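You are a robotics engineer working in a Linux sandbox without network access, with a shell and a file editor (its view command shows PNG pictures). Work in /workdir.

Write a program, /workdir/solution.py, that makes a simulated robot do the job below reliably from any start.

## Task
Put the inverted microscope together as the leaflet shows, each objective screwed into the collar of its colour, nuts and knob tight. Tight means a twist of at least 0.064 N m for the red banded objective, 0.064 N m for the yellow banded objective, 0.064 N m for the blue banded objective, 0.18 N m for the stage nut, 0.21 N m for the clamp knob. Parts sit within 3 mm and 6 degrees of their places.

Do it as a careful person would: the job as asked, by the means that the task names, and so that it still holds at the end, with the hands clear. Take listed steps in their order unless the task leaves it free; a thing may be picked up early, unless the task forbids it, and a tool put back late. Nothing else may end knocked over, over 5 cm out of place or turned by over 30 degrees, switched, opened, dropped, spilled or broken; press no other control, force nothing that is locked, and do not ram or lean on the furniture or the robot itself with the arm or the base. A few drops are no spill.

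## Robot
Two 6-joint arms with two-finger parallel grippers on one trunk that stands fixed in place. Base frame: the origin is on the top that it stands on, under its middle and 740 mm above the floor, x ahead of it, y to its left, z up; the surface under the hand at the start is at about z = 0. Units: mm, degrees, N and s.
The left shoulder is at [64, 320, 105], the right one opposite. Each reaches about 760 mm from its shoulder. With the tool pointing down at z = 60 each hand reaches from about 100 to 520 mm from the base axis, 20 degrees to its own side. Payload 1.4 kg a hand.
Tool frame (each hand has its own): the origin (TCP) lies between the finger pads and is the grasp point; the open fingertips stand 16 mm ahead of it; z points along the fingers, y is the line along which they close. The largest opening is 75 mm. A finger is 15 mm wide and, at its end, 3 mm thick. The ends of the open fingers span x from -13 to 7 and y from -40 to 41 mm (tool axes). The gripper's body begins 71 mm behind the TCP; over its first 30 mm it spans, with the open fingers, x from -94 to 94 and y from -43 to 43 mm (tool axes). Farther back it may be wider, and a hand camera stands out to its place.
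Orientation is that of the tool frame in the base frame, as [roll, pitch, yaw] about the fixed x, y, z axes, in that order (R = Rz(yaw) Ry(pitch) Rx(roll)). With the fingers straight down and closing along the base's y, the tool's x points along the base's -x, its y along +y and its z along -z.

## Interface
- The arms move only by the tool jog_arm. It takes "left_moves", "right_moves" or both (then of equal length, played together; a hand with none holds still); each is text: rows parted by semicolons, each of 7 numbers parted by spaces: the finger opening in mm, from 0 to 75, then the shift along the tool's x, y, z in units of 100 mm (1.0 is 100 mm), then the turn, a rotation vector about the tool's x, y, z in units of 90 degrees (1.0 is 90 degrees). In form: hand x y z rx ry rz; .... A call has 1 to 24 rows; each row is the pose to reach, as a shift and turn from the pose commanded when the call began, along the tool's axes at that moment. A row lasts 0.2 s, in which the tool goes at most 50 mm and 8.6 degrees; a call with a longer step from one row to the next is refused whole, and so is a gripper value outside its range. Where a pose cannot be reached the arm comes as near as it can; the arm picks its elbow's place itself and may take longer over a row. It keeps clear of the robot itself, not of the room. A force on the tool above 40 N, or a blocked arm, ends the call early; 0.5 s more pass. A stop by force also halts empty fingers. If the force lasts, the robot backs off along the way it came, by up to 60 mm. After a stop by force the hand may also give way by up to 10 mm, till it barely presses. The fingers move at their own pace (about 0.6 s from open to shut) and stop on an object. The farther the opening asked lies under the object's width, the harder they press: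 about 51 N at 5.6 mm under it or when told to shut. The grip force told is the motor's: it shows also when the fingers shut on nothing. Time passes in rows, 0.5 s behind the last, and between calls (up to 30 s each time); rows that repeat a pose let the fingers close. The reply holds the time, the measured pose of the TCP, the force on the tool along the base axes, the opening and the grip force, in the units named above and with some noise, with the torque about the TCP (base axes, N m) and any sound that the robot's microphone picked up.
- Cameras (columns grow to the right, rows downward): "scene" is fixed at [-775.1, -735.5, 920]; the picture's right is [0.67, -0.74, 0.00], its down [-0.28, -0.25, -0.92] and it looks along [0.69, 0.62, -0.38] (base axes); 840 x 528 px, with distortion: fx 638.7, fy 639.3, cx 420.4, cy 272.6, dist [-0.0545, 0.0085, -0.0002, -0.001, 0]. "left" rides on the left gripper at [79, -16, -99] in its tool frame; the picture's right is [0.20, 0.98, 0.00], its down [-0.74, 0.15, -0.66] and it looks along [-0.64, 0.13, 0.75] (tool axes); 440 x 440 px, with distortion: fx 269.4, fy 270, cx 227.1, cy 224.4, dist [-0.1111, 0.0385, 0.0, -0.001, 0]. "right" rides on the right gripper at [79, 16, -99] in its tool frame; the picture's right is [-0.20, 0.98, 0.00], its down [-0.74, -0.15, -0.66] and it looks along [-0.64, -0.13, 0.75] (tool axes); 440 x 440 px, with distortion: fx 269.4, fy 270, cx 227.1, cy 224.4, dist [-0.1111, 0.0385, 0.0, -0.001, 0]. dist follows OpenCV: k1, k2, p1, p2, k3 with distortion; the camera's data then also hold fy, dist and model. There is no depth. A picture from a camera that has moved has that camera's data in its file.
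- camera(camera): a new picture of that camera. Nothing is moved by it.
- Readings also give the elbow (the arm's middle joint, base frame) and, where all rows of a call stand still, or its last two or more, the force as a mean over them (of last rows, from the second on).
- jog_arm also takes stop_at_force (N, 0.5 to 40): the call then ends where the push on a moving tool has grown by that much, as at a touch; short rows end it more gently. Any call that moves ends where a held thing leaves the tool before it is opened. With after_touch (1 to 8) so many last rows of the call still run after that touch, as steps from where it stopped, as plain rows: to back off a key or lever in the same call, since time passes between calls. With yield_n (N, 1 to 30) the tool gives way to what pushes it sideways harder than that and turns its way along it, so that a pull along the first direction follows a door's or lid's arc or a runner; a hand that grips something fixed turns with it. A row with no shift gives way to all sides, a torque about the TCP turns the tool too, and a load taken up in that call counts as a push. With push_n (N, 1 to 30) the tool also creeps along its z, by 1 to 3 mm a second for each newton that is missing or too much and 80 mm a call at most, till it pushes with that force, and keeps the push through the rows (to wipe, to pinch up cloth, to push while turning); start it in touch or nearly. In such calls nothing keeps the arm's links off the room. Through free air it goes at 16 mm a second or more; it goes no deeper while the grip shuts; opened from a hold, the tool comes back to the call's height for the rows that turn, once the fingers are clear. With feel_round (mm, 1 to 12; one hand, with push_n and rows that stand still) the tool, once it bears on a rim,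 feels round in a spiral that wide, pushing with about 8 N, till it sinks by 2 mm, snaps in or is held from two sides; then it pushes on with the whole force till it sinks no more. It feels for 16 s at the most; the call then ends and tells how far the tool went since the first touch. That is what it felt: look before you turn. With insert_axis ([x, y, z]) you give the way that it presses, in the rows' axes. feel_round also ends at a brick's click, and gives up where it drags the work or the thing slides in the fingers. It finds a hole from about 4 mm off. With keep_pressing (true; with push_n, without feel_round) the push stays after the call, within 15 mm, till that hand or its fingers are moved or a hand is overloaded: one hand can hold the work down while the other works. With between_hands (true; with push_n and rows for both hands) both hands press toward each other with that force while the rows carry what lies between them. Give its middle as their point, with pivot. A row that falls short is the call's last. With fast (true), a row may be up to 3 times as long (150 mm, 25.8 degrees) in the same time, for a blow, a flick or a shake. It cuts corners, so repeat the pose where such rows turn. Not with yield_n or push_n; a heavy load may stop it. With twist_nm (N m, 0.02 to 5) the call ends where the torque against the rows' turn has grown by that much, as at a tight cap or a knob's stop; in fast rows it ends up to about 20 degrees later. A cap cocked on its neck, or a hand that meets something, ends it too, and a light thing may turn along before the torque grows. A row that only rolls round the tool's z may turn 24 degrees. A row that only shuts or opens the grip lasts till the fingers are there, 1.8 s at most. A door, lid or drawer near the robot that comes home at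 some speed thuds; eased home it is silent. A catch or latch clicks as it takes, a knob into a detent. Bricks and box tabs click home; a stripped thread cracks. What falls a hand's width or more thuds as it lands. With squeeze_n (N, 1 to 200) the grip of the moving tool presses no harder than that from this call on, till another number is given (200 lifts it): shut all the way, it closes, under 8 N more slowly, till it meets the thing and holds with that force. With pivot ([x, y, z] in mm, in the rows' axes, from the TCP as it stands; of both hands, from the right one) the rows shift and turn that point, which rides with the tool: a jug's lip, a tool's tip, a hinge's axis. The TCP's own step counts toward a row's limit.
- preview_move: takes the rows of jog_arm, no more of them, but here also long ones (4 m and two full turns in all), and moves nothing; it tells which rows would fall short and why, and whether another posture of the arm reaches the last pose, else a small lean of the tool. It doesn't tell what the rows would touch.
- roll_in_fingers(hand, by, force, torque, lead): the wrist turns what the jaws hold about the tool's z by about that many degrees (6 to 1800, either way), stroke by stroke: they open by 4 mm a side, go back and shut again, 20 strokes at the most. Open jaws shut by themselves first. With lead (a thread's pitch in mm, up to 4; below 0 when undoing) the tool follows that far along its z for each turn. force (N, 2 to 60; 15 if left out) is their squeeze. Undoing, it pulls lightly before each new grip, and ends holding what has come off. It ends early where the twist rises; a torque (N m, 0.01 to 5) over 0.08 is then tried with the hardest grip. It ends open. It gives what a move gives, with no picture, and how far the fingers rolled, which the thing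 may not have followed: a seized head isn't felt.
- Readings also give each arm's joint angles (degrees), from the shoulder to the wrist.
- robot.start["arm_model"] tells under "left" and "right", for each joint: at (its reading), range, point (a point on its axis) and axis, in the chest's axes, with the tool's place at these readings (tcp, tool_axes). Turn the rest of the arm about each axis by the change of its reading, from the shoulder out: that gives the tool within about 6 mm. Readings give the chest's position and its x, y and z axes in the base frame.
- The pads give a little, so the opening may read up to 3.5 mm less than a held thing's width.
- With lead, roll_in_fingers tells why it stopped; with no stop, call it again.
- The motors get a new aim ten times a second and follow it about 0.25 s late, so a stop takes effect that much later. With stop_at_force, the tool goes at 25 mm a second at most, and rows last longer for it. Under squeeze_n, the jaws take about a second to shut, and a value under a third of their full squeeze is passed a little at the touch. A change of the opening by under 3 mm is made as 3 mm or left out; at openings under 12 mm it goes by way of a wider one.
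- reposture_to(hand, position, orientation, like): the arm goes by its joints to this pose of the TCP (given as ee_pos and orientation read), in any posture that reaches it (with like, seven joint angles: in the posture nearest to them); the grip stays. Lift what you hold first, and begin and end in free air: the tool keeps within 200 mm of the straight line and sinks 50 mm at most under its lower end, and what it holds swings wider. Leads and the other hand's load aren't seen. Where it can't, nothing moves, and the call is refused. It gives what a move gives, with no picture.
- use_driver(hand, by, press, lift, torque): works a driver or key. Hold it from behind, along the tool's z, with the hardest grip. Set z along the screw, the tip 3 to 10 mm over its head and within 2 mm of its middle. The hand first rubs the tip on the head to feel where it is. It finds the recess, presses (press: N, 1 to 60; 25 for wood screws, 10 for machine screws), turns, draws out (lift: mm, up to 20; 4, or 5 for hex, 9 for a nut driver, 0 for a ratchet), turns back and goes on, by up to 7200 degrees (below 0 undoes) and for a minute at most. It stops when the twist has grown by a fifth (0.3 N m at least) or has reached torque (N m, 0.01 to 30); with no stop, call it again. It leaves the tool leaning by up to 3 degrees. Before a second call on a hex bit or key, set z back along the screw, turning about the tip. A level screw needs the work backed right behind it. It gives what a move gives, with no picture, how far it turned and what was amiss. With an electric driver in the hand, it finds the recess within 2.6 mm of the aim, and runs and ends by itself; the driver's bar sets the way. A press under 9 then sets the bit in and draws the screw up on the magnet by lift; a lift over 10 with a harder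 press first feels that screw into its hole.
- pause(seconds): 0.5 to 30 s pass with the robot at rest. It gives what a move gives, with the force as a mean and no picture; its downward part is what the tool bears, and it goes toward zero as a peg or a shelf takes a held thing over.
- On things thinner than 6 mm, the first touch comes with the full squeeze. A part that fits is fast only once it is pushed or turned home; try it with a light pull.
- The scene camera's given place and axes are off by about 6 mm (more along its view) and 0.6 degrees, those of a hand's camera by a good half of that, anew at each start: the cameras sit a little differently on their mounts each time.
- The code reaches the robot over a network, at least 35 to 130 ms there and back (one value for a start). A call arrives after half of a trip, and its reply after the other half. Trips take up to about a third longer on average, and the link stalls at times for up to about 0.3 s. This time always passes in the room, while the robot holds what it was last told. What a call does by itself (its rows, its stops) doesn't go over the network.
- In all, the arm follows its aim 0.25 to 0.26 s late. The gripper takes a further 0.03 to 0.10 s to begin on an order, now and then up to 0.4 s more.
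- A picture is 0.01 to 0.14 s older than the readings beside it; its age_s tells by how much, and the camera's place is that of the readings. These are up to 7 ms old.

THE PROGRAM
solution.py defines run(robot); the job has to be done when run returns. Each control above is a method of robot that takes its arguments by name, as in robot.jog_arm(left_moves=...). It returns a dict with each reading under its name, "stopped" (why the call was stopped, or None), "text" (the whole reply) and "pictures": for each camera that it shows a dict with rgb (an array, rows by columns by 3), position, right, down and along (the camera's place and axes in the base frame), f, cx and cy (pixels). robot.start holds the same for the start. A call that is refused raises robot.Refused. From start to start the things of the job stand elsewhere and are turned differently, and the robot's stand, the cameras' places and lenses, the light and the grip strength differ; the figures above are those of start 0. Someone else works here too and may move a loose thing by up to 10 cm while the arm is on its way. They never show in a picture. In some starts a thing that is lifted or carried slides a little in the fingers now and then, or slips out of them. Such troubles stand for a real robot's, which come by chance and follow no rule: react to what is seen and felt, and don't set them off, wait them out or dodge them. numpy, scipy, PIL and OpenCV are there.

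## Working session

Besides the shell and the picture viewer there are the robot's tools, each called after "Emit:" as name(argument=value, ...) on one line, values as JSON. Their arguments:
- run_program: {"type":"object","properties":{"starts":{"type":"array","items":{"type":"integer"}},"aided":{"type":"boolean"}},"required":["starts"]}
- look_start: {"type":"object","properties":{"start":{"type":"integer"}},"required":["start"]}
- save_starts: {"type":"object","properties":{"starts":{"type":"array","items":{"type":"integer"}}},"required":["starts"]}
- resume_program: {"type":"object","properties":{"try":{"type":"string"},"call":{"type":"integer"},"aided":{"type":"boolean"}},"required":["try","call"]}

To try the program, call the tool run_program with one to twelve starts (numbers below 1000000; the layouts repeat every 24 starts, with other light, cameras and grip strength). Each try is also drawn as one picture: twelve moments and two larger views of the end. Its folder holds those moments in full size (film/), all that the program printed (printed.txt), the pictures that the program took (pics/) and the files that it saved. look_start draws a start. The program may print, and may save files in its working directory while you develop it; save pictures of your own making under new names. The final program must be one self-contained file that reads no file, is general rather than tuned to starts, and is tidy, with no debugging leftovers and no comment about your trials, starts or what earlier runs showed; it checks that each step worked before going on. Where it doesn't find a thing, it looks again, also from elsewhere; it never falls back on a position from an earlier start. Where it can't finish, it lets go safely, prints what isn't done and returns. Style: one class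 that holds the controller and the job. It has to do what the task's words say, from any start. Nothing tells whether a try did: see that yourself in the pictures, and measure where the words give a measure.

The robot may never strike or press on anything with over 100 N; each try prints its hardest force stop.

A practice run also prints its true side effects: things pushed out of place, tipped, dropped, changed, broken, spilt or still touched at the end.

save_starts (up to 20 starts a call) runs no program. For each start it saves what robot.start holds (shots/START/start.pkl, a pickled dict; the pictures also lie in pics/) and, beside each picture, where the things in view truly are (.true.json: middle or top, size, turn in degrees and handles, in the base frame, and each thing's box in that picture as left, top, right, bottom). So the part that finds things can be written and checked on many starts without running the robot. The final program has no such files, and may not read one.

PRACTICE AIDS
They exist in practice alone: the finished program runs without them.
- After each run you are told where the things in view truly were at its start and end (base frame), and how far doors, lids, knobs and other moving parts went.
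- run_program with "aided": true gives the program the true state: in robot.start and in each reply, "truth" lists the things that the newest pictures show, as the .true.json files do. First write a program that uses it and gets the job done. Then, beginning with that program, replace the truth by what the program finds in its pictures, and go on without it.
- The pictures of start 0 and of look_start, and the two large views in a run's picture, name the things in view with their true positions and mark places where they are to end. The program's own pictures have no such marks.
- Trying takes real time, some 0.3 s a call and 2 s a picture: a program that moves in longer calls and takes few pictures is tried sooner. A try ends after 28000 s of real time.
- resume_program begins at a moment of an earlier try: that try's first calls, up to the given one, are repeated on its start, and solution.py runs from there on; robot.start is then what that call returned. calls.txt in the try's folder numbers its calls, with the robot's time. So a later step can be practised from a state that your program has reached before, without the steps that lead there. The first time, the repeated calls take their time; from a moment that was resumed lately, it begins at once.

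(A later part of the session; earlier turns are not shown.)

```bash
cd /workdir; cat src/a_head.py | tail -n +331
```

```text
    (.14, .04, .04, .06, .1, .1), (.33, .33, .33, .1, .1, .1)]
# All places are reckoned from the left arm's foot, so the right one's takes up the errors of both.
FOOT_SPREAD = {'left': (0, 0, 3, 1, 1, 0), 'right': (22, 4, 3, 1, 1, 3)}


def chain(base, joints, errors=np.zeros(len(ARM_SPREAD))):
    """Frames of the six joints and of the tool. Joints or errors may be stacks."""
    offset = (joints - MIDDLE) / 100
    lean = np.sin(np.radians(np.cumsum(joints * [0, 1, 1, 1, 0, 0], -1)))
    load = np.cumsum(lean[..., ::-1] * [0, 0, .3, .5, .5, 0], -1)[..., ::-1]
    joints = joints + errors[..., GAIN] * offset + errors[..., BEND] * offset ** 2 + errors[..., SAG] * load + errors[..., PLAY]
    slips = twist(errors[..., LINKS].reshape(errors.shape[:-1] + (7, 6)))
    frames = [base]
    for i, (place, axis) in enumerate(JOINTS):
        frames.append(frames[-1] @ pose(place) @ slips[..., i, :, :] @ spin(axis, joints[..., i]))
    return frames[1:] + [frames[-1] @ TOOL @ slips[..., 6, :, :] @ twist(errors[..., DRIFT])]


def solve(base, tool):
    """Joint angles for tool poses, and how many degrees they have to spare (below zero: out of reach)."""
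    wrist = inverse(base) @ tool @ inverse(TOOL)
    place = wrist[..., :3, 3]
    heading = np.degrees(np.arctan2(place[..., 1], place[..., 0]))
    axes = spin(Z, -heading) @ wrist
    pitch = np.arctan2(axes[..., 0, 2], axes[..., 2, 2]) % (2 * np.pi)
    side = np.degrees(np.arcsin(np.clip(axes[..., 1, 2], -1, 1)))
    roll = np.degrees(np.arctan2(-axes[..., 0, 1] * np.cos(pitch) + axes[..., 2, 1] * np.sin(pitch),
                                 axes[..., 0, 0] * np.cos(pitch) - axes[..., 2, 0] * np.sin(pitch)))
    out, up = axes[..., 0, 3] - 20 - 74 * np.sin(pitch), axes[..., 2, 3] - 105 - 74 * np.cos(pitch)
    upper, fore = 264, np.hypot(60, 245)
    bend = np.arccos(np.clip((out ** 2 + up ** 2 - upper ** 2 - fore ** 2) / (2 * upper * fore), -1, 1))
    shoulder = np.degrees(np.arctan2(out, up) - np.arctan2(fore * np.sin(bend), upper + fore * np.cos(bend)))
    elbow = np.degrees(bend + np.arctan2(60, 245))
    joints = np.stack([heading, shoulder, elbow, np.degrees(pitch) - shoulder - elbow, side, roll], -1)
    spare = np.minimum(joints - LIMITS[:, 0], LIMITS[:, 1] - joints).min(-1)
    return joints, np.minimum(spare, np.degrees(bend) - 15)


def finger_balls():
    """Balls (x, y, z, radius) that fill the finger on the +y side, with its pad at y = 0."""
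    balls = []
    for z in (14.3, 11, 7, 2.5, -3, -9, -16, -25, -36, -52):
        radius = np.interp(-z, (-15.5, 12.5, 56), (2.3, 7.1, 25.3)) / 2
        far = -3.5 + .9 * (z - 15.5) + radius
        balls += [(x, radius, z, radius) for x in np.linspace(6.6 - radius, far, 2 + int((6.6 - far) / (3.5 + 1.5 * radius)))]
    return np.array(balls)


FINGER_BALLS = finger_balls()
PALM_BALLS = np.array([(x, y, -84, 21) for x in (-74, -44, -12) for y in (-26, 0, 26)]
                      + [(-90, y, -62, 7) for y in (-30, -10, 10, 30)]
                      + [(-44, 0, -120, 38), (-44, 0, -160, 38), (10, 0, -112, 22), (44, 0, -112, 22), (76, 0, -108, 20)])
# Balls of the links: the joint whose frame carries each, its place there and its radius.
LINK_BALLS = np.array([(0, 0, 0, 25, 50), (0, 0, 0, 65, 45)] + [(1, 0, 0, z, 42) for z in range(0, 265, 44)]
                      + [(2, -60, 0, z, 40) for z in range(20, 246, 45)] + [(3, 0, 0, 37, 40), (3, 0, 0, 74, 40)], float)
TRUNK = np.array([(0, 0, z, 55) for z in range(0, 500, 40)], float)
FOOT_PLATE = np.array([(0, 70, 0, 45), (0, -70, 0, 45)], float)


def hand_balls(gap, camera):
    finger = FINGER_BALLS + [0, gap / 2, 0, 0]
    return np.r_[finger, finger * [1, -1, 1, 1], PALM_BALLS, [[*camera[:3, 3], 20]]]


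def cover(body, frame):
    """Small balls along the edges of a model at a pose."""
    points = edge_points(body, np.array([300., 200, 300]), 60)[0]
    return np.pad(carry(frame, points[::len(points) // 60 + 1]), ((0, 0), (0, 1)), constant_values=1)


def link_balls(frames):
    return np.concatenate([carry(frames[joint], LINK_BALLS[LINK_BALLS[:, 0] == joint, 1:4]) for joint in range(4)], -2)


def between(points, radii, balls):
    """Least room between stacks of balls and other balls."""
    squares = ((points ** 2).sum(-1)[..., None] + (balls[..., None, :, :3] ** 2).sum(-1)
               - 2 * points @ np.swapaxes(balls[..., :3], -1, -2))
    return (np.sqrt(abs(squares)) - radii[:, None] - balls[..., None, :, 3]).min((-1, -2))


# ---------------------------------------------------------------- pictures

def project(view, points):
    """Pixels of points given in the camera's frame."""
    depth = np.maximum(points[..., 2], 1)
    x, y = points[..., 0] / depth, points[..., 1] / depth
    r = np.minimum(x * x + y * y, 2.5)
    k1, k2, p1, p2 = view.distortion[:4].tolist()
    (fx, _, cx), (_, fy, cy) = view.lens[:2].tolist()
    scale = 1 + (k1 + k2 * r) * r + 2 * (p1 * y + p2 * x)
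    return np.stack([(x * scale + p2 * r) * fx + cx, (y * scale + p1 * r) * fy + cy], -1)


def rays_of(view, pixels):
    flat = cv2.undistortPoints(np.asarray(pixels, float).reshape(-1, 1, 2), view.lens, view.distortion)[:, 0]
    return unit(np.c_[flat, np.ones(len(flat))])


def in_picture(view, pixels):
    return ((pixels > 4) & (pixels < np.array(view.image.shape[1::-1]) - 5)).all(-1)


def sample(image, pixels):
    pixels = pixels.astype(np.float32)
    return cv2.remap(image, pixels[..., 0], pixels[..., 1], cv2.INTER_CUBIC, borderMode=cv2.BORDER_REPLICATE)


def cast(scene, rays):
    """Depth, material and owner of what each ray from the camera meets. The scene lists (model, pose in the camera)."""
    depth, material, owner = np.full(len(rays), np.inf), np.full(len(rays), TABLE), np.full(len(rays), -1)
    for index, (body, frame) in enumerate(scene):
        centre = carry(frame, [body.centre])[0]
        spare = centre @ centre - body.radius ** 2
        near = np.flatnonzero(rays @ centre > (np.sqrt(spare) if spare > 0 else -np.inf))
        if len(near):
            distance, found = hits(body, inverse(frame)[:3, 3], rays[near] @ frame[:3, :3])
            first = distance < depth[near]
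            depth[near[first]], material[near[first]], owner[near[first]] = distance[first], found[first], index
    return depth, material, owner


def subset(record, keep):
    return Record(**{key: value[keep] for key, value in vars(record).items()})


def thinned(edges, count):
    return subset(edges, slice(None, None, len(edges.curve) // count + 1))


def slack_for(body):
    """Pixels by which a coarse search for a model may miss its edges."""
    return 2 if body.radius < 80 else 4 if body.radius < 150 else 5


def trace(view, scene, subjects, spacing=4., aside=2., framed=True):
    """The edge points of some of a scene's things that the camera should see, with the materials on both sides."""
    focal, parts = view.lens[0, 0], []
    for index in subjects:
        body, frame = scene[index]
        local, tangent, curve = edge_points(body, inverse(frame)[:3, 3], focal / spacing)
        parts.append((local, carry(frame, local), tangent @ frame[:3, :3].T, curve + 1000 * index))
    local, point, tangent, curve = map(np.concatenate, zip(*parts))
    pixel, distance = project(view, point), norm(point)
    along = project(view, point + .1 * tangent) - pixel
    edges = Record(local=local, point=point, pixel=pixel, normal=unit(along)[:, ::-1] * [1, -1], curve=curve, owner=curve // 1000)
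    edges = subset(edges, (point[:, 2] > 20) & (norm(along) * distance > .025 * focal) & (in_picture(view, pixel) | (not framed)))
    edges = subset(edges, cast(scene, unit(edges.point))[0] > norm(edges.point) - .8)
    step = np.c_[edges.normal, 0 * edges.curve] * edges.point[:, 2:] * aside / focal
    depth, material, owner = (x.reshape(2, -1).T for x in cast(scene, unit(np.r_[edges.point - step, edges.point + step])))
    edges.sides = material
    covered = (owner != edges.owner[:, None]) & (depth < norm(edges.point)[:, None] - 5)
    return subset(edges, ~covered.any(1))


def colour_steps(edges):
    """The change of log colour to expect across each edge."""
    red, blue, light = COLOURS[:, :3].T
    colours = np.c_[red, 0 * red, blue] + (light - (red + blue) / 3)[:, None]
    return colours[edges.sides[:, 1]] - colours[edges.sides[:, 0]]


def elbow_room(edges):
    """Pixels from each edge point to the next parallel edge that could be taken for it, backward and forward."""
    a, b = cKDTree(edges.pixel).query_pairs(9, output_type='ndarray').T
    a, b = np.r_[a, b], np.r_[b, a]
    strong, apart, normal = norm(colour_steps(edges)) > .5, edges.pixel[b] - edges.pixel[a], edges.normal[a]
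    across = (apart * normal).sum(1)
    rival = ((edges.curve[a] != edges.curve[b]) & (abs((normal * edges.normal[b]).sum(1)) > .9)
             & (norm(apart) ** 2 - across ** 2 < 6) & ~strong[a])
    room = np.full((len(strong), 2), 99.)
    np.minimum.at(room, (a[rival], (across[rival] > 0).astype(int)), abs(across[rival]))
    return room


def measure(view, edges, pixel, reach, room=None):
    """Offset along the normal to the likeliest edge in the picture, and a weight from 0 (none) to 1 (clear)."""
    steps = np.arange(-reach - 1, reach + 1.01, .5)
    line = pixel[:, None] + edges.normal[:, None] * steps[:, None]
    profile = sum(sample(view.image, line + edges.normal[:, None, ::-1] * [k, -k]) for k in (-1.2, 0, 1.2)) / 3
    slope, expected = profile[:, 2:] - profile[:, :-2], colour_steps(edges)
    signed = (slope * unit(expected)[:, None]).sum(2)
    strength = np.where(norm(expected)[:, None] > .5, np.maximum(signed, 0), norm(slope)) / np.sqrt(3) / view.grain
    before, here, after, steps = strength[:, :-2], strength[:, 1:-1], strength[:, 2:], steps[2:-2]
    peak = (here >= before) & (here > after) & (here > 1) & in_picture(view, line[:, 2:-2])
    if room is not None:
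        peak &= (steps > -room[:, :1] / 2) & (steps < room[:, 1:] / 2)
    merit = peak * np.sqrt(np.minimum(here, 12)) * np.exp(-.5 * (steps / (.6 * reach)) ** 2)
    best = np.arange(len(pixel)), merit.argmax(1)
    fine = .25 * (before - after)[best] / np.minimum((before + after - 2 * here)[best], -1e-6)
    return np.where(merit[best] > 0, steps[best[1]] + fine, reach), np.minimum(here[best] / 5, 1) * (merit[best] > 0)


def hues(image):
    """Log red/green, log blue/green and log brightness of each pixel."""
    logs = np.log(cv2.GaussianBlur(image, (0, 0), .7) + 8)
    return np.dstack([logs[..., 0] - logs[..., 1], logs[..., 2] - logs[..., 1], np.log(np.exp(logs).mean(2))])


def likeness(view, slack):
    """Maps of how well each pixel, or one within `slack`, shows each material and each of eight edge directions.

    With a wide slack, edges count less in clutter.
    """
    if slack not in view.maps:
        tone = hues(view.image) - view.table
        maps = [1 / (1 + (((tone[..., :2] - colour[:2]) ** 2).sum(2) / colour[3] ** 2
                          + ((tone[..., 2] - colour[2]) / colour[4]) ** 2) ** 2 / 6) for colour in COLOURS.astype(np.float32)]
        smooth = cv2.GaussianBlur(view.image, (0, 0), .6)
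        across, down = (cv2.Sobel(smooth, cv2.CV_32F, *order, scale=1 / 8) for order in ((1, 0), (0, 1)))
        pixels = np.dstack(np.meshgrid(*map(np.arange, view.image.shape[1::-1])))
        for angle in np.arange(8) * np.pi / 8:
            cos, sin = float(np.cos(angle)), float(np.sin(angle))
            steep = norm(across * cos + down * sin)
            crest = np.all([steep >= sample(steep, pixels + [k * cos, k * sin]) for k in (1, -1)], 0)
            clear = (steep - 1.3 * norm(down * cos - across * sin)) / view.grain
            maps.append(crest * np.clip(clear / 1.5 - .2, 0, 1))
        disc = cv2.getStructuringElement(cv2.MORPH_ELLIPSE, (2 * slack + 1,) * 2)
        near = np.array([cv2.dilate(m, disc) for m in maps[len(COLOURS):]])
        maps[len(COLOURS):] = near * (1 - .5 * (slack > 3) * np.roll(near, 4, 0))
        view.maps[slack] = np.array([cv2.GaussianBlur(m, (0, 0), .5 * slack) for m in maps], np.float32)
    return view.maps[slack]


def rate(view, edges, frames, slack):
    """How well traced edges agree with the picture at each of many poses in the camera, from 0 to 1."""
    maps = likeness(view, slack)
    pixel = project(view, carry(frames, edges.local).astype(np.float32))
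    shown = in_picture(view, pixel)

    def read(layer, where):
        u, v = np.clip(where + .5, 0, np.array(maps.shape[:0:-1]) - 1).astype(int).transpose(2, 0, 1)
        return maps[layer, v, u], view.open[v, u]

    direction = np.round(np.arctan2(edges.normal[:, 1], edges.normal[:, 0]) * 8 / np.pi).astype(int) % 8
    edge, free = read(direction + len(COLOURS), pixel)
    colour = [read(edges.sides[:, i], pixel + k * (slack + 1) * edges.normal)[0] for i, k in enumerate((-1, 1))]
    weight = np.where(edges.sides[:, 0] == edges.sides[:, 1], .4, 1)
    seen = weight * shown * free
    agreement = (.15 + .85 * edge) * (.1 + .9 * colour[0]) ** .5 * (.1 + .9 * colour[1]) ** .5
    return (agreement * seen).sum(1) / (.75 * seen.sum(1) + .25 * weight.sum() + 2)
```

```bash
cd /workdir; head -280 src/b_see.py
```

```text
# ---------------------------------------------------------------- the job

STOCK = {kind: 2 if kind in ('stage nut', 'eyepiece', 'eyecup') else 1 for kind in MODELS}
# Turn about its own axis after which a thing looks the same (others: any turn).
PERIOD = {'stand': 360, 'leaflet': 360, 'nosepiece': 360, 'lamp arm': 360, 'stage plate': 180, 'lamp pillar': 180}


def job_step(name, kind, host, seat, depth, twist=0., lead=1., rest=0., hover=16.):
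    """A part, what it goes on, its final pose there, how far it slides on, and how much higher it is brought.

    A screwed part also has the torque that makes it tight, its lead, and the height at which its thread takes.
    """
    return Record(name=name, kind=kind, host=host, seat=seat, depth=depth, twist=twist, lead=lead, rest=rest,
                  clear=depth + hover, tilt=np.eye(4))


def table_step(kind, spot):
    return job_step(kind, kind, None, spot, 0, hover=RISE)


RISE = 66
STEPS = [
    job_step('nosepiece', 'nosepiece', 'stand', pose((28, 0, 52.2)), 10.1),
    *[job_step(kind, kind, 'nosepiece', COLLARS[colour] @ shift(Z, 7.75), 5, .064, .75, 2.3)
      for kind, colour in (('red objective', RED), ('yellow objective', YELLOW), ('blue objective', BLUE))],
    job_step('stage plate', 'stage plate', 'stand', shift(Z, 110), 22),
    *[job_step(f'stage nut {i + 1}', 'stage nut', 'stand', pose((x, y, 120)), 12, .18, 1, 6) for i, (x, y) in enumerate(STUDS)],
    job_step('dish ring', 'dish ring', 'stage plate', shift(Z, 3), 7),
    job_step('culture dish', 'culture dish', 'dish ring', shift(Z, 12), 5),
    job_step('lamp pillar', 'lamp pillar', 'stand', pose((112.5, 0, 49.3)), 50.5),
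    job_step('lamp arm', 'lamp arm', 'lamp pillar', shift(Z, 146), 21, hover=30),
    job_step('clamp knob', 'clamp knob', 'lamp pillar', shift(Z, 168), 13, .21, 1, 6),
    job_step('condenser', 'condenser', 'lamp arm', LAMP_RING @ shift(Z, -19.9), 36.2),
    job_step('light filter', 'light filter', 'condenser', shift(Z, 42.3), 5.7),
    job_step('lamp housing', 'lamp housing', 'lamp arm', LAMP_RING @ shift(Z, 16.3), 12),
    *[job_step(f'eyepiece {i + 1}', 'eyepiece', 'stand', tube @ shift(Z, -22), 22) for i, tube in enumerate(TUBES)],
    *[job_step(f'eyecup {i + 1}', 'eyecup', f'eyepiece {i + 1}', shift(Z, 44), 10) for i in range(2)]]

# Where each part can be gripped: ahead of its axis, beside it and the fingertips' height,
# then its width there, the hand's headings in the part's frame, and a handicap.
ALONG, ACROSS, ROUND = (0, 180), (90, 270), range(0, 360, 15)
GRIPS = {
    'nosepiece': [(0, 0, 15, 21.2, ROUND, 0)],
    'red objective': [(0, 0, 18.6, 22.5, ROUND, 0)],
    'yellow objective': [(0, 0, 20, 22.5, ROUND, 0)],
    'blue objective': [(0, 0, 24, 22.5, ROUND, 0)],
    'stage plate': [(0, y, 2, 52.5, ALONG, 0) for y in (48.5, -48.5)] + [(0, y, 2, 57.5, ACROSS, 3) for y in (51, -51)],
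    'stage nut': [(0, 0, 4, 26, ROUND, 0)],
    'dish ring': [(0, 0, 9, 58, ROUND, 0)],
    'culture dish': [(0, 0, 6.8, 35, ROUND, 0)],
    'lamp pillar': [(0, 0, z, width, turns, 0) for z in (104, 120) for width, turns in ((32, ALONG), (26, ACROSS))],
    'lamp arm': [(-50, 0, 3, 22.6, [0], 0), (50, 0, 3, 22.6, [180], 0), (0, 0, 16.3, 35.7, ACROSS, 0)],
    'clamp knob': [(0, 0, 4, 32, ROUND, 0)],
    'condenser': [(0, 0, 38, 39.7, ROUND, 0)],
    'light filter': [(0, 0, 7.5, 31.6, ROUND, 0)],
    'lamp housing': [(0, 0, 22, 49.5, ROUND, 0)],
    'eyepiece': [(0, 0, 29, 29.7, ROUND, 0)],
    'eyecup': [(0, y, 13, 7, ROUND, 0) for y in (16.2, -16.2)]}
SQUEEZE = {'culture dish': 8, 'eyecup': 30, 'eyecup on its side': 7, 'eyecup upside down': 7,
           'light filter': 20, 'light filter on its side': 20, 'light filter upside down': 20}
SQUASH = {'eyecup on its side': 24, 'eyecup upside down': 19}
PITCHES = np.array([0, 7, 14, 21, 28, 35, 40, 45, 50])
PAD = shift(Z, 10)
ON_TABLE = (30, 30, .1, .1, .1, 15)
LEAN = {'stand': .02, 'lamp pillar': .12, 'lamp arm': .7}
# A leaning hand gives way outward at a touch, so parts with little lead-in are aimed this much short of their seat.
UNDERSHOOT = {'lamp arm': 1, 'clamp knob': .6, 'light filter': .6}
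WIDE = (7, 6, 5, 4, 3, 2, 2)
HIGH, LOW = 195, 62

# The postures in which things can rest. Each has a model of its own, the part's pose in it,
# and the posture that is a quarter turn nearer to upright.
POSTURES = {kind: Record(part=kind, rest=np.eye(4), nearer=None) for kind in MODELS}


def add_posture(kind, part, rest, nearer, height, width, turns):
    POSTURES[kind], MODELS[kind] = Record(part=part, rest=rest, nearer=nearer), moved(MODELS[part], rest)
    GRIPS[kind] = [(0, 0, max(height - 8.5, 2), width, turns, 0)]


def on_its_side(part, along, height, width, slant=0., roll=0):
    """A lying part is gripped some way along its axis, which is at some height there and may slant."""
    kind = part + (' on its edge' if roll else ' on its side')
    rest = shift(Z, height) @ spin(Y, slant - 90) @ pose(-along * Z, roll * Z)
    add_posture(kind, part, rest, part, height, width, ALONG)
    PERIOD[kind] = 360


def upside_down(part, height, width):
    rest = shift(Z, 2 * MODELS[part].centre[2]) @ spin(Y, 180)
    add_posture(part + ' upside down', part, rest, part + ' on its side', height, width, ROUND)


for row in (('red objective', 19, 11.3, 22.5), ('yellow objective', 22, 11.3, 22.5), ('blue objective', 26, 11.3, 22.5),
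            ('stage nut', 11, 13, 26), ('dish ring', 13, 29, 58), ('clamp knob', 12, 16, 32),
            ('lamp pillar', 112, 13, 32), ('lamp pillar', 112, 16, 26, 0, 90), ('condenser', 42, 20.5, 39.7, 8.9),
            ('light filter', 11, 15.8, 31.6), ('lamp housing', 32, 24.8, 49.5), ('eyepiece', 36, 14.9, 29.7),
            ('eyecup', 17, 19.2, 38, 10.2)):
    on_its_side(*row)
for row in (('stage nut', 10.5, 26), ('dish ring', 10.5, 58), ('clamp knob', 11, 32), ('condenser', 30, 29.5),
            ('light filter', 11, 31.6), ('lamp housing', 30, 49.5), ('eyepiece', 24, 29.7), ('eyecup', 17, 32.8)):
    upside_down(*row)


def grip_poses(place, pitch, turn):
    """Hand poses that put the fingertips at a place, leaning by `pitch` about their closing line."""
    lowest = 5.5 * np.cos(np.radians(pitch)) + 6.6 * np.sin(np.radians(abs(pitch)))
    return spin(Z, turn) @ pose(place) @ shift(Z, lowest) @ spin(Y, 180 - pitch) @ inverse(PAD)


def idle_turn(kind, offset):
    """The share of a pose's turn about z that makes no difference to a kind of thing."""
    turn = np.degrees(np.arctan2(offset[1, 0] - offset[0, 1], offset[0, 0] + offset[1, 1]))
    return PERIOD[kind] * round(turn / PERIOD[kind]) if kind in PERIOD else turn


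class Assembler:
    """Controls both arms, keeps track of all things, and does the job."""

    def __init__(self, robot):
        self.robot = robot
        self.state, self.cov = np.zeros(0), np.zeros((0, 0))
        self.things = [Record(part=kind, kind=kind, frame=None, carrier=None, trust=0, proven=False, last=None, fell=False,
                              tight=False, slots=self.new_slots(ON_TABLE))
                       for kind, count in STOCK.items() for _ in range(count)]
        self.arms = [self.new_arm(name) for name in ('left', 'right')]
        self.note(robot.start)
        self.fitted = {}
        self.random = np.random.default_rng(0)
        cells = grid(np.arange(0, 760, 25), np.arange(-950, 951, 25), [15])
        self.cells = cells[self.in_work_area(cells)]
        self.unseen, self.searching = np.ones(len(self.cells)), False

    # ------------------------------------------------------------ the filter

    def new_slots(self, spread):
        start = len(self.state)
        self.state, self.cov = np.pad(self.state, (0, len(spread))), np.pad(self.cov, (0, len(spread)))
        slots = np.arange(start, len(self.state))
        self.cov[slots, slots] = np.square(spread)
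        return slots

    def new_arm(self, name):
        start = self.robot.start
        foot = np.add(start['arm_model'][name]['point'][0], start['chest position'])
        read = self.read_pose(start, name)
        slots = self.new_slots(np.r_[FOOT_SPREAD[name], ARM_SPREAD[6:]])
        return Record(name=name, base=pose((*foot[:2], 0)), slots=slots, aim=read, last_look=read,
                      mount=inverse(read) @ self.camera_pose(start['pictures'][name]), opening=75., opened=75.,
                      table=None, held=None, way_out=None, blocked=np.zeros((0, 6)), parked=False)

    @staticmethod
    def read_pose(reply, name):
        turn = Rotation.from_euler('xyz', reply[name + '_orientation'], degrees=True)
        return pose(reply[name + '_ee_pos'], turn.as_rotvec(degrees=True))

    @staticmethod
    def camera_pose(picture):
        turn = Rotation.from_matrix(np.transpose([picture[key] for key in ('right', 'down', 'along')]))
        return pose(picture['position'], turn.as_rotvec(degrees=True))

    def note(self, reply):
        for arm in self.arms:
            arm.read, arm.gap = self.read_pose(reply, arm.name), reply[arm.name + '_finger_gap']
            arm.force, arm.torque = (np.array(reply[arm.name + key]) for key in ('_contact_force', '_wrist_torque'))

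    def tool(self, arm, state=None):
        """Where a hand truly is."""
        state = self.state if state is None else state
        return chain(arm.base, solve(arm.base, arm.read)[0], state[..., arm.slots])[-1]

    def camera(self, arm, state=None):
        state = self.state if state is None else state
        return self.tool(arm, state) @ arm.mount @ twist(state[..., arm.slots[MOUNT]])

    def place_of(self, thing, state=None):
        """Where a thing truly is. It rests on the table, in a hand or on the stand."""
        if thing.frame is None:
            raise RuntimeError(f'the {thing.kind} is not where it was')
        state = self.state if state is None else state
        own = thing.frame @ twist(state[thing.slots])
        if thing.carrier is None:
            return own
        return (self.tool if self.is_arm(thing.carrier) else self.place_of)(thing.carrier, state) @ own

    def is_arm(self, carrier):
        return any(carrier is arm for arm in self.arms)

    def put(self, thing, frame, spread, carrier=None, axes=None):
        """Start a thing's estimate afresh at a pose in its carrier. The spread is along its own axes or along `axes`."""
        thing.frame, thing.carrier = frame, carrier
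        self.state[thing.slots] = self.cov[thing.slots] = self.cov[:, thing.slots] = 0
        root = np.linalg.solve(screws(frame), screws(frame if axes is None else axes)) * spread
        self.cov[np.ix_(thing.slots, thing.slots)] = root @ root.T

    def ancestry(self, thing):
        """A thing and all that carries it."""
        if thing is None or self.is_arm(thing):
            return []
        return [thing] + self.ancestry(thing.carrier)

    def motions(self, state):
        """For each hand, camera and thing: the world motion that each entry of the state gives it."""
        found = {}
        for arm in self.arms:
            nudged = np.tile(state, (len(arm.slots), 1))
            nudged[np.arange(len(arm.slots)), arm.slots] += .01
            for key, locate in ((id(arm), self.tool), (arm.name, self.camera)):
                here, found[key] = locate(arm, state), np.zeros((6, len(state)))
                found[key][:, arm.slots] = screws(here) @ untwist(inverse(here) @ locate(arm, nudged)).T / .01
        for thing in sorted(self.known(), key=lambda thing: len(self.ancestry(thing))):
            found[id(thing)] = found.get(id(thing.carrier), np.zeros((6, len(state)))).copy()
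            found[id(thing)][:, thing.slots] = screws(self.place_of(thing, state))
        return found

    def known(self, part=None):
        return [thing for thing in self.things
                if part in (None, thing.part) and all(link.frame is not None for link in self.ancestry(thing))]

    # ------------------------------------------------------------ seeing

    def picture(self, arm):
        """Take a picture, and let the drift forget as much as the hand has moved since the last one."""
        shot = self.robot.camera(camera=arm.name)['pictures'][arm.name]
        arm.read = self.camera_pose(shot) @ inverse(arm.mount)
        moved, arm.last_look = untwist(inverse(arm.last_look) @ arm.read), arm.read
        keep, slots = np.exp(-.6 - norm(moved[:3]) / 100 - norm(moved[3:]) / 30), arm.slots[PLAY.start:]
        self.state[slots] *= keep
        self.cov[slots] *= keep
        self.cov[:, slots] *= keep
        self.cov[slots, slots] += (1 - keep ** 2) * ARM_SPREAD[PLAY.start:] ** 2
        image = cv2.GaussianBlur(np.asarray(shot['rgb'], np.float32), (0, 0), .6)
        noise = np.median(norm(image[:200, 2:] - image[:200, :-2]))
        view = Record(arm=arm, image=image, grain=max(.6 * noise, .008 * np.median(image[:200])), maps={}, merit={},
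                      lens=np.array([[shot['f'], 0, shot['cx']], [0, shot['fy'], shot['cy']], [0, 0, 1]]),
                      distortion=np.array(shot['dist'], float))
        rows, columns = image.shape[:2]
        pixels = grid(np.arange(2, rows, 4), np.arange(2, columns, 4))[:, ::-1]
        rays, camera = rays_of(view, pixels), self.camera(arm)
        owner = cast(self.scene(arm, self.state), rays)[2]
        hand = ((owner >= 0) & (owner < 3)).reshape(-1, len(range(2, columns, 4))).astype(np.uint8)
        view.open = cv2.dilate(cv2.resize(hand, (columns, rows), interpolation=cv2.INTER_NEAREST), np.ones((7, 7))) == 0
        bare = pixels[(owner < 0) & self.in_work_area(self.on_level(camera, rays, 0)) & view.open[pixels[:, 1], pixels[:, 0]]]
        if len(bare) > 1500 or arm.table is None:
            arm.table = np.median(hues(image)[bare[:, 1], bare[:, 0]], 0)
        view.table = arm.table
        return view

    @staticmethod
    def on_level(camera, rays, height):
        """Where rays from a camera meet a level plane."""
        rays = rays @ camera[:3, :3].T
        return camera[:3, 3] + rays * ((height - camera[2, 3]) / np.minimum(rays[:, 2], -1e-3))[:, None]

    def in_work_area(self, points):
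        reach = np.array([norm(points[..., :2] - arm.base[:2, 3]) for arm in self.arms])
        return (reach.min(0) < 700) & (reach.min(0) > 90) & (norm(points[..., :2]) > 70) & (points[..., 0] > -20)

    def scene(self, arm, state):
        """Models and poses in a hand's camera: its fingers, its palm, then all known things."""
        seen_from = inverse(self.camera(arm, state))
        tool = seen_from @ self.tool(arm, state)
        hand = [(finger, tool @ shift(Y, side * arm.gap / 2)) for finger, side in zip(FINGERS, (1, -1))] + [(PALM, tool)]
        return hand + [(MODELS[thing.kind], seen_from @ self.place_of(thing, state)) for thing in self.known()]

    def index_of(self, thing):
        return 3 + [other is thing for other in self.known()].index(True)

    def match(self, view, things, reaches=(3, 2.5, 2, 2), fingers=False, guess=None):
        """Fit the state to a picture's edges, without yet believing it.

        `guess` maps points in the camera to where a coarse search has found them.
        """
        arm, state = view.arm, self.state.copy()
        owners = [arm] * 3 + self.known()
        subjects = [i for i, owner in enumerate(owners) if any(owner is thing for thing in things) or i < 2 * fingers]
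        motions, cov = self.motions(state), self.cov
        for stage, reach in enumerate([None] * (guess is not None) + list(reaches)):
```

```bash
cd /workdir; tail -n +281 src/b_see.py
```

```text
            scene, camera = self.scene(arm, state), self.camera(arm, state)
            if stage % 2 == 0 or stage == 1 and guess is not None:
                edges = subjects and trace(view, scene, subjects)
                if not (edges and len(edges.curve)):
                    return Record(state=self.state, cov=self.cov, quality={}, extent={}, surprise=0, agreed=0, expected=0)
                room = elbow_room(edges)
            frames = np.array([frame for _, frame in scene])
            point = carry(frames[edges.owner], edges.local[:, None])[:, 0]
            pixel = project(view, point)
            if reach is None:
                offset = ((project(view, carry(guess, point)) - pixel) * edges.normal).sum(1)
                clear, weight = 0 * offset, .2
            else:
                offset, clear = measure(view, edges, pixel, reach, room if reach <= 3 else None)
                weight = clear * (room.min(1) > 2.2) / (1 + (offset / (.25 * reach)) ** 2) / (.17 * reach) ** 2
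            weight = weight * np.minimum(1, 5 / np.bincount(edges.curve)[edges.curve])
            slope = np.stack([((project(view, point + .01 * axis) - pixel) * edges.normal).sum(1) / .01
                              for axis in (X, Y, Z)], -1) @ camera[:3, :3].T
            rows = np.c_[slope, np.cross(carry(camera, point), slope)]
            information, pull = np.zeros_like(self.cov), np.zeros_like(state)
            for index in np.unique(edges.owner):
                mine, motion = edges.owner == index, motions[id(owners[index])] - motions[arm.name]
                weighted = rows[mine].T * weight[mine]
                information += motion.T @ (weighted @ rows[mine]) @ motion
                pull += motion.T @ (weighted @ (offset[mine] + rows[mine] @ (motion @ (state - self.state))))
            gain = np.linalg.inv(np.eye(len(state)) + information @ self.cov)
            cov = self.cov @ gain
            state, surprise = self.state + cov @ pull, (gain @ pull) @ cov @ pull
        plain = edges.sides[:, 0] == edges.sides[:, 1]
        count = np.where(plain, .3, 1) * np.where(room.min(1) > 2.2, 1, .2)
        agreed = np.bincount(edges.owner, count * (clear > .2) * (abs(offset) < .9), len(owners))
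        extent = np.bincount(edges.owner, count, len(owners))
        return Record(state=state, cov=(cov + cov.T) / 2, surprise=surprise, agreed=agreed.sum(), expected=extent.sum(),
                      quality={id(owners[i]): agreed[i] / (extent[i] + 1) for i in subjects},
                      extent={id(owners[i]): extent[i] for i in subjects})

    def believe(self, fit):
        self.state, self.cov = fit.state, fit.cov

    def search(self, view, kind):
        """The likeliest poses of a kind of thing standing on the table."""
        body, camera, period = MODELS[kind], self.camera(view.arm), PERIOD.get(kind, 0)
        slack, anchor = slack_for(body), body.centre * (kind != 'leaflet')
        rows, columns = view.open.shape
        pixels = grid(np.arange(0, columns, slack), np.arange(0, rows, slack))
        points = self.on_level(camera, rays_of(view, pixels), anchor[2])
        distance = norm(points - camera[:3, 3])
        pixel_size = body.radius * view.lens[0, 0] / distance
        keep = self.in_work_area(points) & (distance < 650) & (pixel_size < 330)
        for thing in self.known():
            keep &= self.distance_to([thing], points) > 0
        for stand in self.known('stand'):
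            keep &= norm(points - self.place_of(stand)[:3, 3]) < 630
        materials = np.r_[body.cones[:, 10], body.quads[:, 12]]
        key = CREAM if CREAM in materials else int(materials.max() if kind.count('objective') == 0 else materials[3])
        if key != STEEL:
            present = (likeness(view, slack)[key] < .6) | ~view.open
            keep &= cv2.distanceTransform(present.astype(np.uint8), cv2.DIST_L2, 3)[pixels[:, 1], pixels[:, 0]] < .5 * pixel_size
        cells, found = (pixels // (22 * slack)) @ [1, 100], []
        for cell in np.unique(cells[keep]):
            spots = points[keep & (cells == cell)]
            size = pixel_size[keep & (cells == cell)].mean()
            turns = np.arange(0, 30, np.clip(130 * slack / size, 5, 15)) if period else np.zeros(1)
            away = (spots.mean(0) - camera[:3, 3]) @ [1, 1j, 0]
            for yaw in np.angle(away, True) + [-45, -15, 15] if kind == 'leaflet' else np.arange(0, period or 1, 30):
                frames = pose(spots[:, None], (yaw + turns)[:, None] * Z).reshape(-1, 4, 4) @ pose(-anchor)
                middle = pose(spots.mean(0), (yaw + turns.mean()) * Z) @ pose(-anchor)
                edges = trace(view, [(body, inverse(camera) @ middle)], [0], max(3, size / 7), slack + 1, False)
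                rating = rate(view, thinned(edges, 70), inverse(camera) @ frames, slack)
                found.append((rating.max(), frames[rating.argmax()]))
        best = []
        for rating, frame in sorted(found, key=lambda item: -item[0]):
            if rating < .2 or len(best) > slack:
                break
            change = [untwist(inverse(other) @ frame) for other in best]
            if all(norm(c[:3]) > min(.4 * body.radius, 40) or period and abs(c[5]) > 20 for c in change):
                best.append(frame)
        return best

    def distance_to(self, things, points):
        """Signed distance from points to the nearest solid of some things, up to 130 mm."""
        flat = points.reshape(-1, 3)
        nearest = np.full(len(flat), 130.)
        for thing in things:
            body = MODELS[thing.kind]
            local = carry(inverse(self.place_of(thing)), flat)
            near = np.flatnonzero(((local - body.centre) ** 2).sum(1) < (body.radius + 130) ** 2)
            for solid in body.solids if len(near) else ():
                beyond = abs(carry(solid[:12].reshape(3, 4), local[near]))
                if not solid[13]:
                    beyond = np.c_[norm(beyond[:, :2]), np.full(len(near), -1e3), beyond[:, 2]]
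                beyond -= solid[12:]
                nearest[near] = np.minimum(nearest[near], norm(np.maximum(beyond, 0)) + np.minimum(beyond.max(1), 0))
        return nearest.reshape(points.shape[:-1])

    def calibrate_mount(self, view):
        """Find how the camera sits on the hand from where it sees the fingers."""
        view = Record(**{**vars(view), 'open': view.open | True})
        edges = trace(view, self.scene(view.arm, self.state)[:3], (0, 1), aside=3)
        edges.local = edges.point
        moves = pose(grid(*[np.arange(-9, 9.1, 1.5)] * 3))
        fits = [self.match(view, [], (4, 3, 2, 2), True, moves[i]) for i in np.argsort(-rate(view, edges, moves, 2))[:4]]
        best = max(fits, key=lambda fit: fit.agreed)
        self.believe(best)
        return best.agreed / best.expected

    def appraise(self, view, thing, state):
        """How well a thing's edges and colours agree with a picture."""
        scene = self.scene(view.arm, state)
        index = self.index_of(thing)
        edges = trace(view, scene, [index], 3)
        return rate(view, edges, scene[index][1][None], 1)[0] if len(edges.curve) else 0

    def hunt(self, view, edges, about, cov, count, slack):
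        """The move about some axes that best lays traced edges on the picture, by random trials that narrow down."""
        edges.local, root, draws = edges.point, np.linalg.cholesky(cov), np.zeros((1, 6))
        for stage in range(4):
            draws = self.random.choice(draws, count) + self.random.normal(size=(count, 6)) @ root.T * .6 ** stage
            rating = rate(view, edges, about @ twist(draws) @ inverse(about), max(slack - stage, 2))
            draws = draws[np.argsort(-rating)[:15]]
        return about @ twist(draws[0]) @ inverse(about)

    def home_in(self, view, thing, frame):
        """Refine a rough pose on the table, allowing for the camera's errors. Gives a pose in the camera."""
        body, camera = MODELS[thing.kind], self.camera(view.arm)
        self.put(thing, frame, ON_TABLE)
        seen, slack = inverse(camera) @ frame, slack_for(body)
        centre = carry(seen, [body.centre])[0]
        about = pose(centre, unit(np.cross(Z, centre)) * np.degrees(np.arccos(unit(centre)[2])))
        motions, aside = self.motions(self.state), 1.2 * slack * norm(centre) / view.lens[0, 0]
        slope = np.linalg.solve(screws(camera @ about), motions[id(thing)] - motions[view.arm.name])
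        information = np.linalg.inv(slope @ self.cov @ slope.T) + np.diag(np.array([aside, aside, 99, 5, 5, 5]) ** -2.)
        edges = thinned(trace(view, [(body, seen)], [0], 4, 3, False), 130)
        return self.hunt(view, edges, about, np.linalg.inv(information), 40 * slack ** 2, slack) @ seen

    def try_out(self, view, thing, frame, seen):
        """Fit a thing on the table from a rough pose and its pose in the camera, and tell how convincing it looks."""
        self.put(thing, frame, ON_TABLE)
        guess = seen @ inverse(frame) @ self.camera(view.arm)
        fit = self.match(view, [thing], (4, 3, 2, 2) if thing.kind in GRIPS else WIDE, guess=guess)
        return np.sqrt(self.appraise(view, thing, fit.state) * fit.quality.get(id(thing), 0)), fit

    def scan(self, view, kinds):
        """Look in a picture for those things of some kinds whose place is not known; for fallen ones in any posture."""
        def missing(kind):
            return next((thing for thing in self.things if thing.frame is None and thing.part == POSTURES[kind].part
                         and (thing.fell or thing.part == kind)), None)

        finds = []
        for kind in filter(missing, kinds):
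            thing = missing(kind)
            thing.kind = kind
            for frame in self.search(view, kind):
                seen = self.home_in(view, thing, frame)
                finds.append((self.try_out(view, thing, frame, seen)[0] - .03 * (kind != thing.part), kind, frame, seen))
                thing.frame = None
        for merit, kind, frame, seen in sorted(finds, key=lambda find: -find[0]):
            thing, room = missing(kind), self.distance_to(self.known(), carry(frame, [MODELS[kind].centre]))[0]
            astray = thing and thing.last is not None and norm((frame[:3, 3] - thing.last)[:2]) > 250
            if thing and room > 5 and merit > (.55 if kind in GRIPS and not astray else .63):
                thing.kind, thing.trust, thing.proven = kind, 0, False
                self.believe(self.try_out(view, thing, frame, seen)[1])
                self.log('FOUND', kind, merit, untwist(self.place_of(thing))[[0, 1, 5]], [f'{k} {m:.2f}' for m, k, *_ in finds if thing.fell and m > .45])

    def loosen(self, thing, spread, axes):
        """Allow for a thing having moved along some axes, which are given in its carrier."""
        root = np.linalg.solve(screws(thing.frame), screws(axes)) * spread
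        self.cov[np.ix_(thing.slots, thing.slots)] += root @ root.T

    def track(self, view, thing, axes, spread, loosen=True):
        """Follow a thing that may have moved along some axes, which are given in its carrier; far if it fits badly."""
        def quality(fit):
            return fit.quality.get(id(thing), 1)

        def merit(fit):
            return quality(fit) * self.appraise(view, thing, fit.state)

        def likeliest(count, scale):
            draws = self.random.normal(size=(count, 6)) * np.linspace(0, scale, count)[:, None]
            moves = about @ twist(draws * spread) @ inverse(about)
            rating = rate(view, edges, moves, 2) / (1 + norm(draws) / 25 / max(scale - 1, 1))
            return moves[rating.argmax()], rating.max() / max(rating[0], 1e-3)

        scene, index = self.scene(view.arm, self.state), self.index_of(thing)
        edges = thinned(trace(view, scene, [index], 4, 3), 120)
        edges.local, about = edges.point, scene[index][1] @ inverse(thing.frame) @ axes
        levers = norm(np.cross(carry(inverse(about), edges.point)[:, None], np.eye(3))).max(0, initial=30)
        spread = spread * np.r_[1, 1, 1, 30 / levers]
        self.loosen(thing, .07 * spread, axes)
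        if len(edges.curve) < 9:
            return
        move, gain = likeliest(4000, 1.5)
        if gain > 1.12:
            self.log('slip', thing.kind, untwist(inverse(about) @ move @ about), gain)
            self.loosen(thing, loosen * .7 * spread, axes)
            self.believe(self.match(view, [thing], guess=move))
        near, cov = self.match(view, [thing]), self.cov.copy()
        if quality(near) < .6:
            self.loosen(thing, 2 * spread, axes)
            far = max((self.match(view, [thing], WIDE, guess=likeliest(1500, 5)[0]) for _ in range(6)), key=merit)
            self.log('far', thing.kind, quality(near), quality(far), merit(near), merit(far), (far.state - self.state)[thing.slots])
            self.believe(far if merit(far) > max(1.5 * merit(near), .2) else Record(state=self.state, cov=cov))

    def look(self, arm, released=None, spread=None):
        """Take a picture and update everything in it. Things that are plainly not where they were are sought anew.

        A picture that doesn't fit tells nothing while the camera's own place is uncertain.
        """
        view = self.picture(arm)
        if arm.held:
            self.track(view, arm.held, PAD, (3, .3, 4, .7, 5, .5), arm.held.trust > 0)
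        things = [thing for thing in self.known() if thing.kind != 'leaflet']
        if released:
            self.believe(self.fit_scene(view, [thing for thing in things if thing is not released]))
            self.track(view, released, released.frame, spread)
        first = fit = self.match(view, [released]) if released else self.fit_scene(view, things)
        agreement = sum(fit.extent[id(thing)] * (fit.quality[id(thing)] - .5) for thing in things
                        if thing.proven and id(thing) in fit.extent)
        if agreement < 0 and np.trace(self.camera_cov(arm)[:3, :3]) > 12 ** 2:
            self.log('look', view, arm.name, 'not registered')
            return view
        doubted = [id(thing) for thing in things if fit.quality.get(id(thing), 0) < .35 and fit.extent.get(id(thing))]
        if doubted:
            fit = self.fit_scene(view, [thing for thing in things if id(thing) not in doubted and not released])
        self.believe(fit)
        view.merit = {id(thing): np.sqrt(self.appraise(view, thing, self.state) * first.quality[id(thing)])
                      for thing in things if first.extent.get(id(thing), 0) > (120 if thing.kind == 'stand' else 12)}
        self.log('look', view, arm.name, f'{fit.agreed:.0f}/{fit.expected:.0f} s{fit.surprise:.0f}', [(t.kind, view.merit[id(t)]) for t in things if id(t) in view.merit])
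        for thing in things:
            merit = view.merit.get(id(thing), .5)
            thing.trust = max(min(thing.trust + int(merit > .6) - int(merit < .42) - int(merit < .2), 2), -1)
            thing.proven |= thing.trust > 1
            if thing.trust < 0 and thing.carrier is None:
                self.forget(thing)
        if any(thing.frame is None for thing in self.things):
            self.scan(view, ['stand'])
            self.scan(view, ['leaflet'])
            if self.known('stand') and self.known('leaflet') or self.searching:
                self.scan(view, list(GRIPS))
                self.unseen *= 1 - .85 * self.sight(arm, self.camera(arm), self.cells, True)
        return view

    def forget(self, thing):
        """A thing is not where it was: the table round that place has to be searched again."""
        self.log('forget', thing.kind)
        if thing.frame is not None:
            centre = carry(self.place_of(thing), [MODELS[thing.kind].centre])[0]
            thing.last = centre if thing.proven else thing.last
            apart = norm((self.cells - centre)[:, :2])
            self.unseen = np.maximum(self.unseen, .02 + np.exp(-(apart / 110) ** 2))
        thing.frame = thing.carrier = None

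    def camera_cov(self, arm):
        """Covariance of a camera's pose, in its own axes."""
        slope = np.linalg.solve(screws(self.camera(arm)), self.motions(self.state)[arm.name])
        return slope @ self.cov @ slope.T

    def fit_scene(self, view, things):
        """Match a picture with a short and a long reach; if the camera's pose is uncertain, search for that too."""
        def score(fit):
            return fit.agreed - fit.surprise / 2

        arm, resting = view.arm, [thing for thing in things if not self.is_arm(thing.carrier)]
        fit, cov = max(self.match(view, things), self.match(view, things, WIDE), key=score), self.camera_cov(arm)
        spread = np.sqrt(np.diag(cov))
        doubt = norm(spread[3:5]) + norm(spread[:2]) / 5
        if resting and (doubt > .6 or fit.agreed < .5 * fit.expected):
            edges = thinned(trace(view, self.scene(arm, self.state), [self.index_of(thing) for thing in resting], 7, 4), 200)
            if not len(edges.curve):
                return fit
            edges.local, limit = edges.point, np.clip(2.5 * doubt, 2.4, 10.2)
            span, rolls = np.arange(-limit, limit + .1, .6), int(spread[5] * 1.5)
            turns = grid(span, span, np.arange(-rolls, rolls + 1) * 1.5)
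            rating, guesses = rate(view, edges, pose(turn=turns), 3), []
            for _ in range(3):
                guesses.append(pose(turn=turns[rating.argmax()]))
                rating[norm(turns - turns[rating.argmax()]) < 1.6] = 0
            guesses += [self.hunt(view, edges, np.eye(4), 1.5 * cov, 4000, 4) for _ in range(5 * (norm(spread[:3]) > 12))]
            fit = max([fit] + [self.match(view, things, WIDE, guess=guess) for guess in guesses], key=score)
        return fit
```

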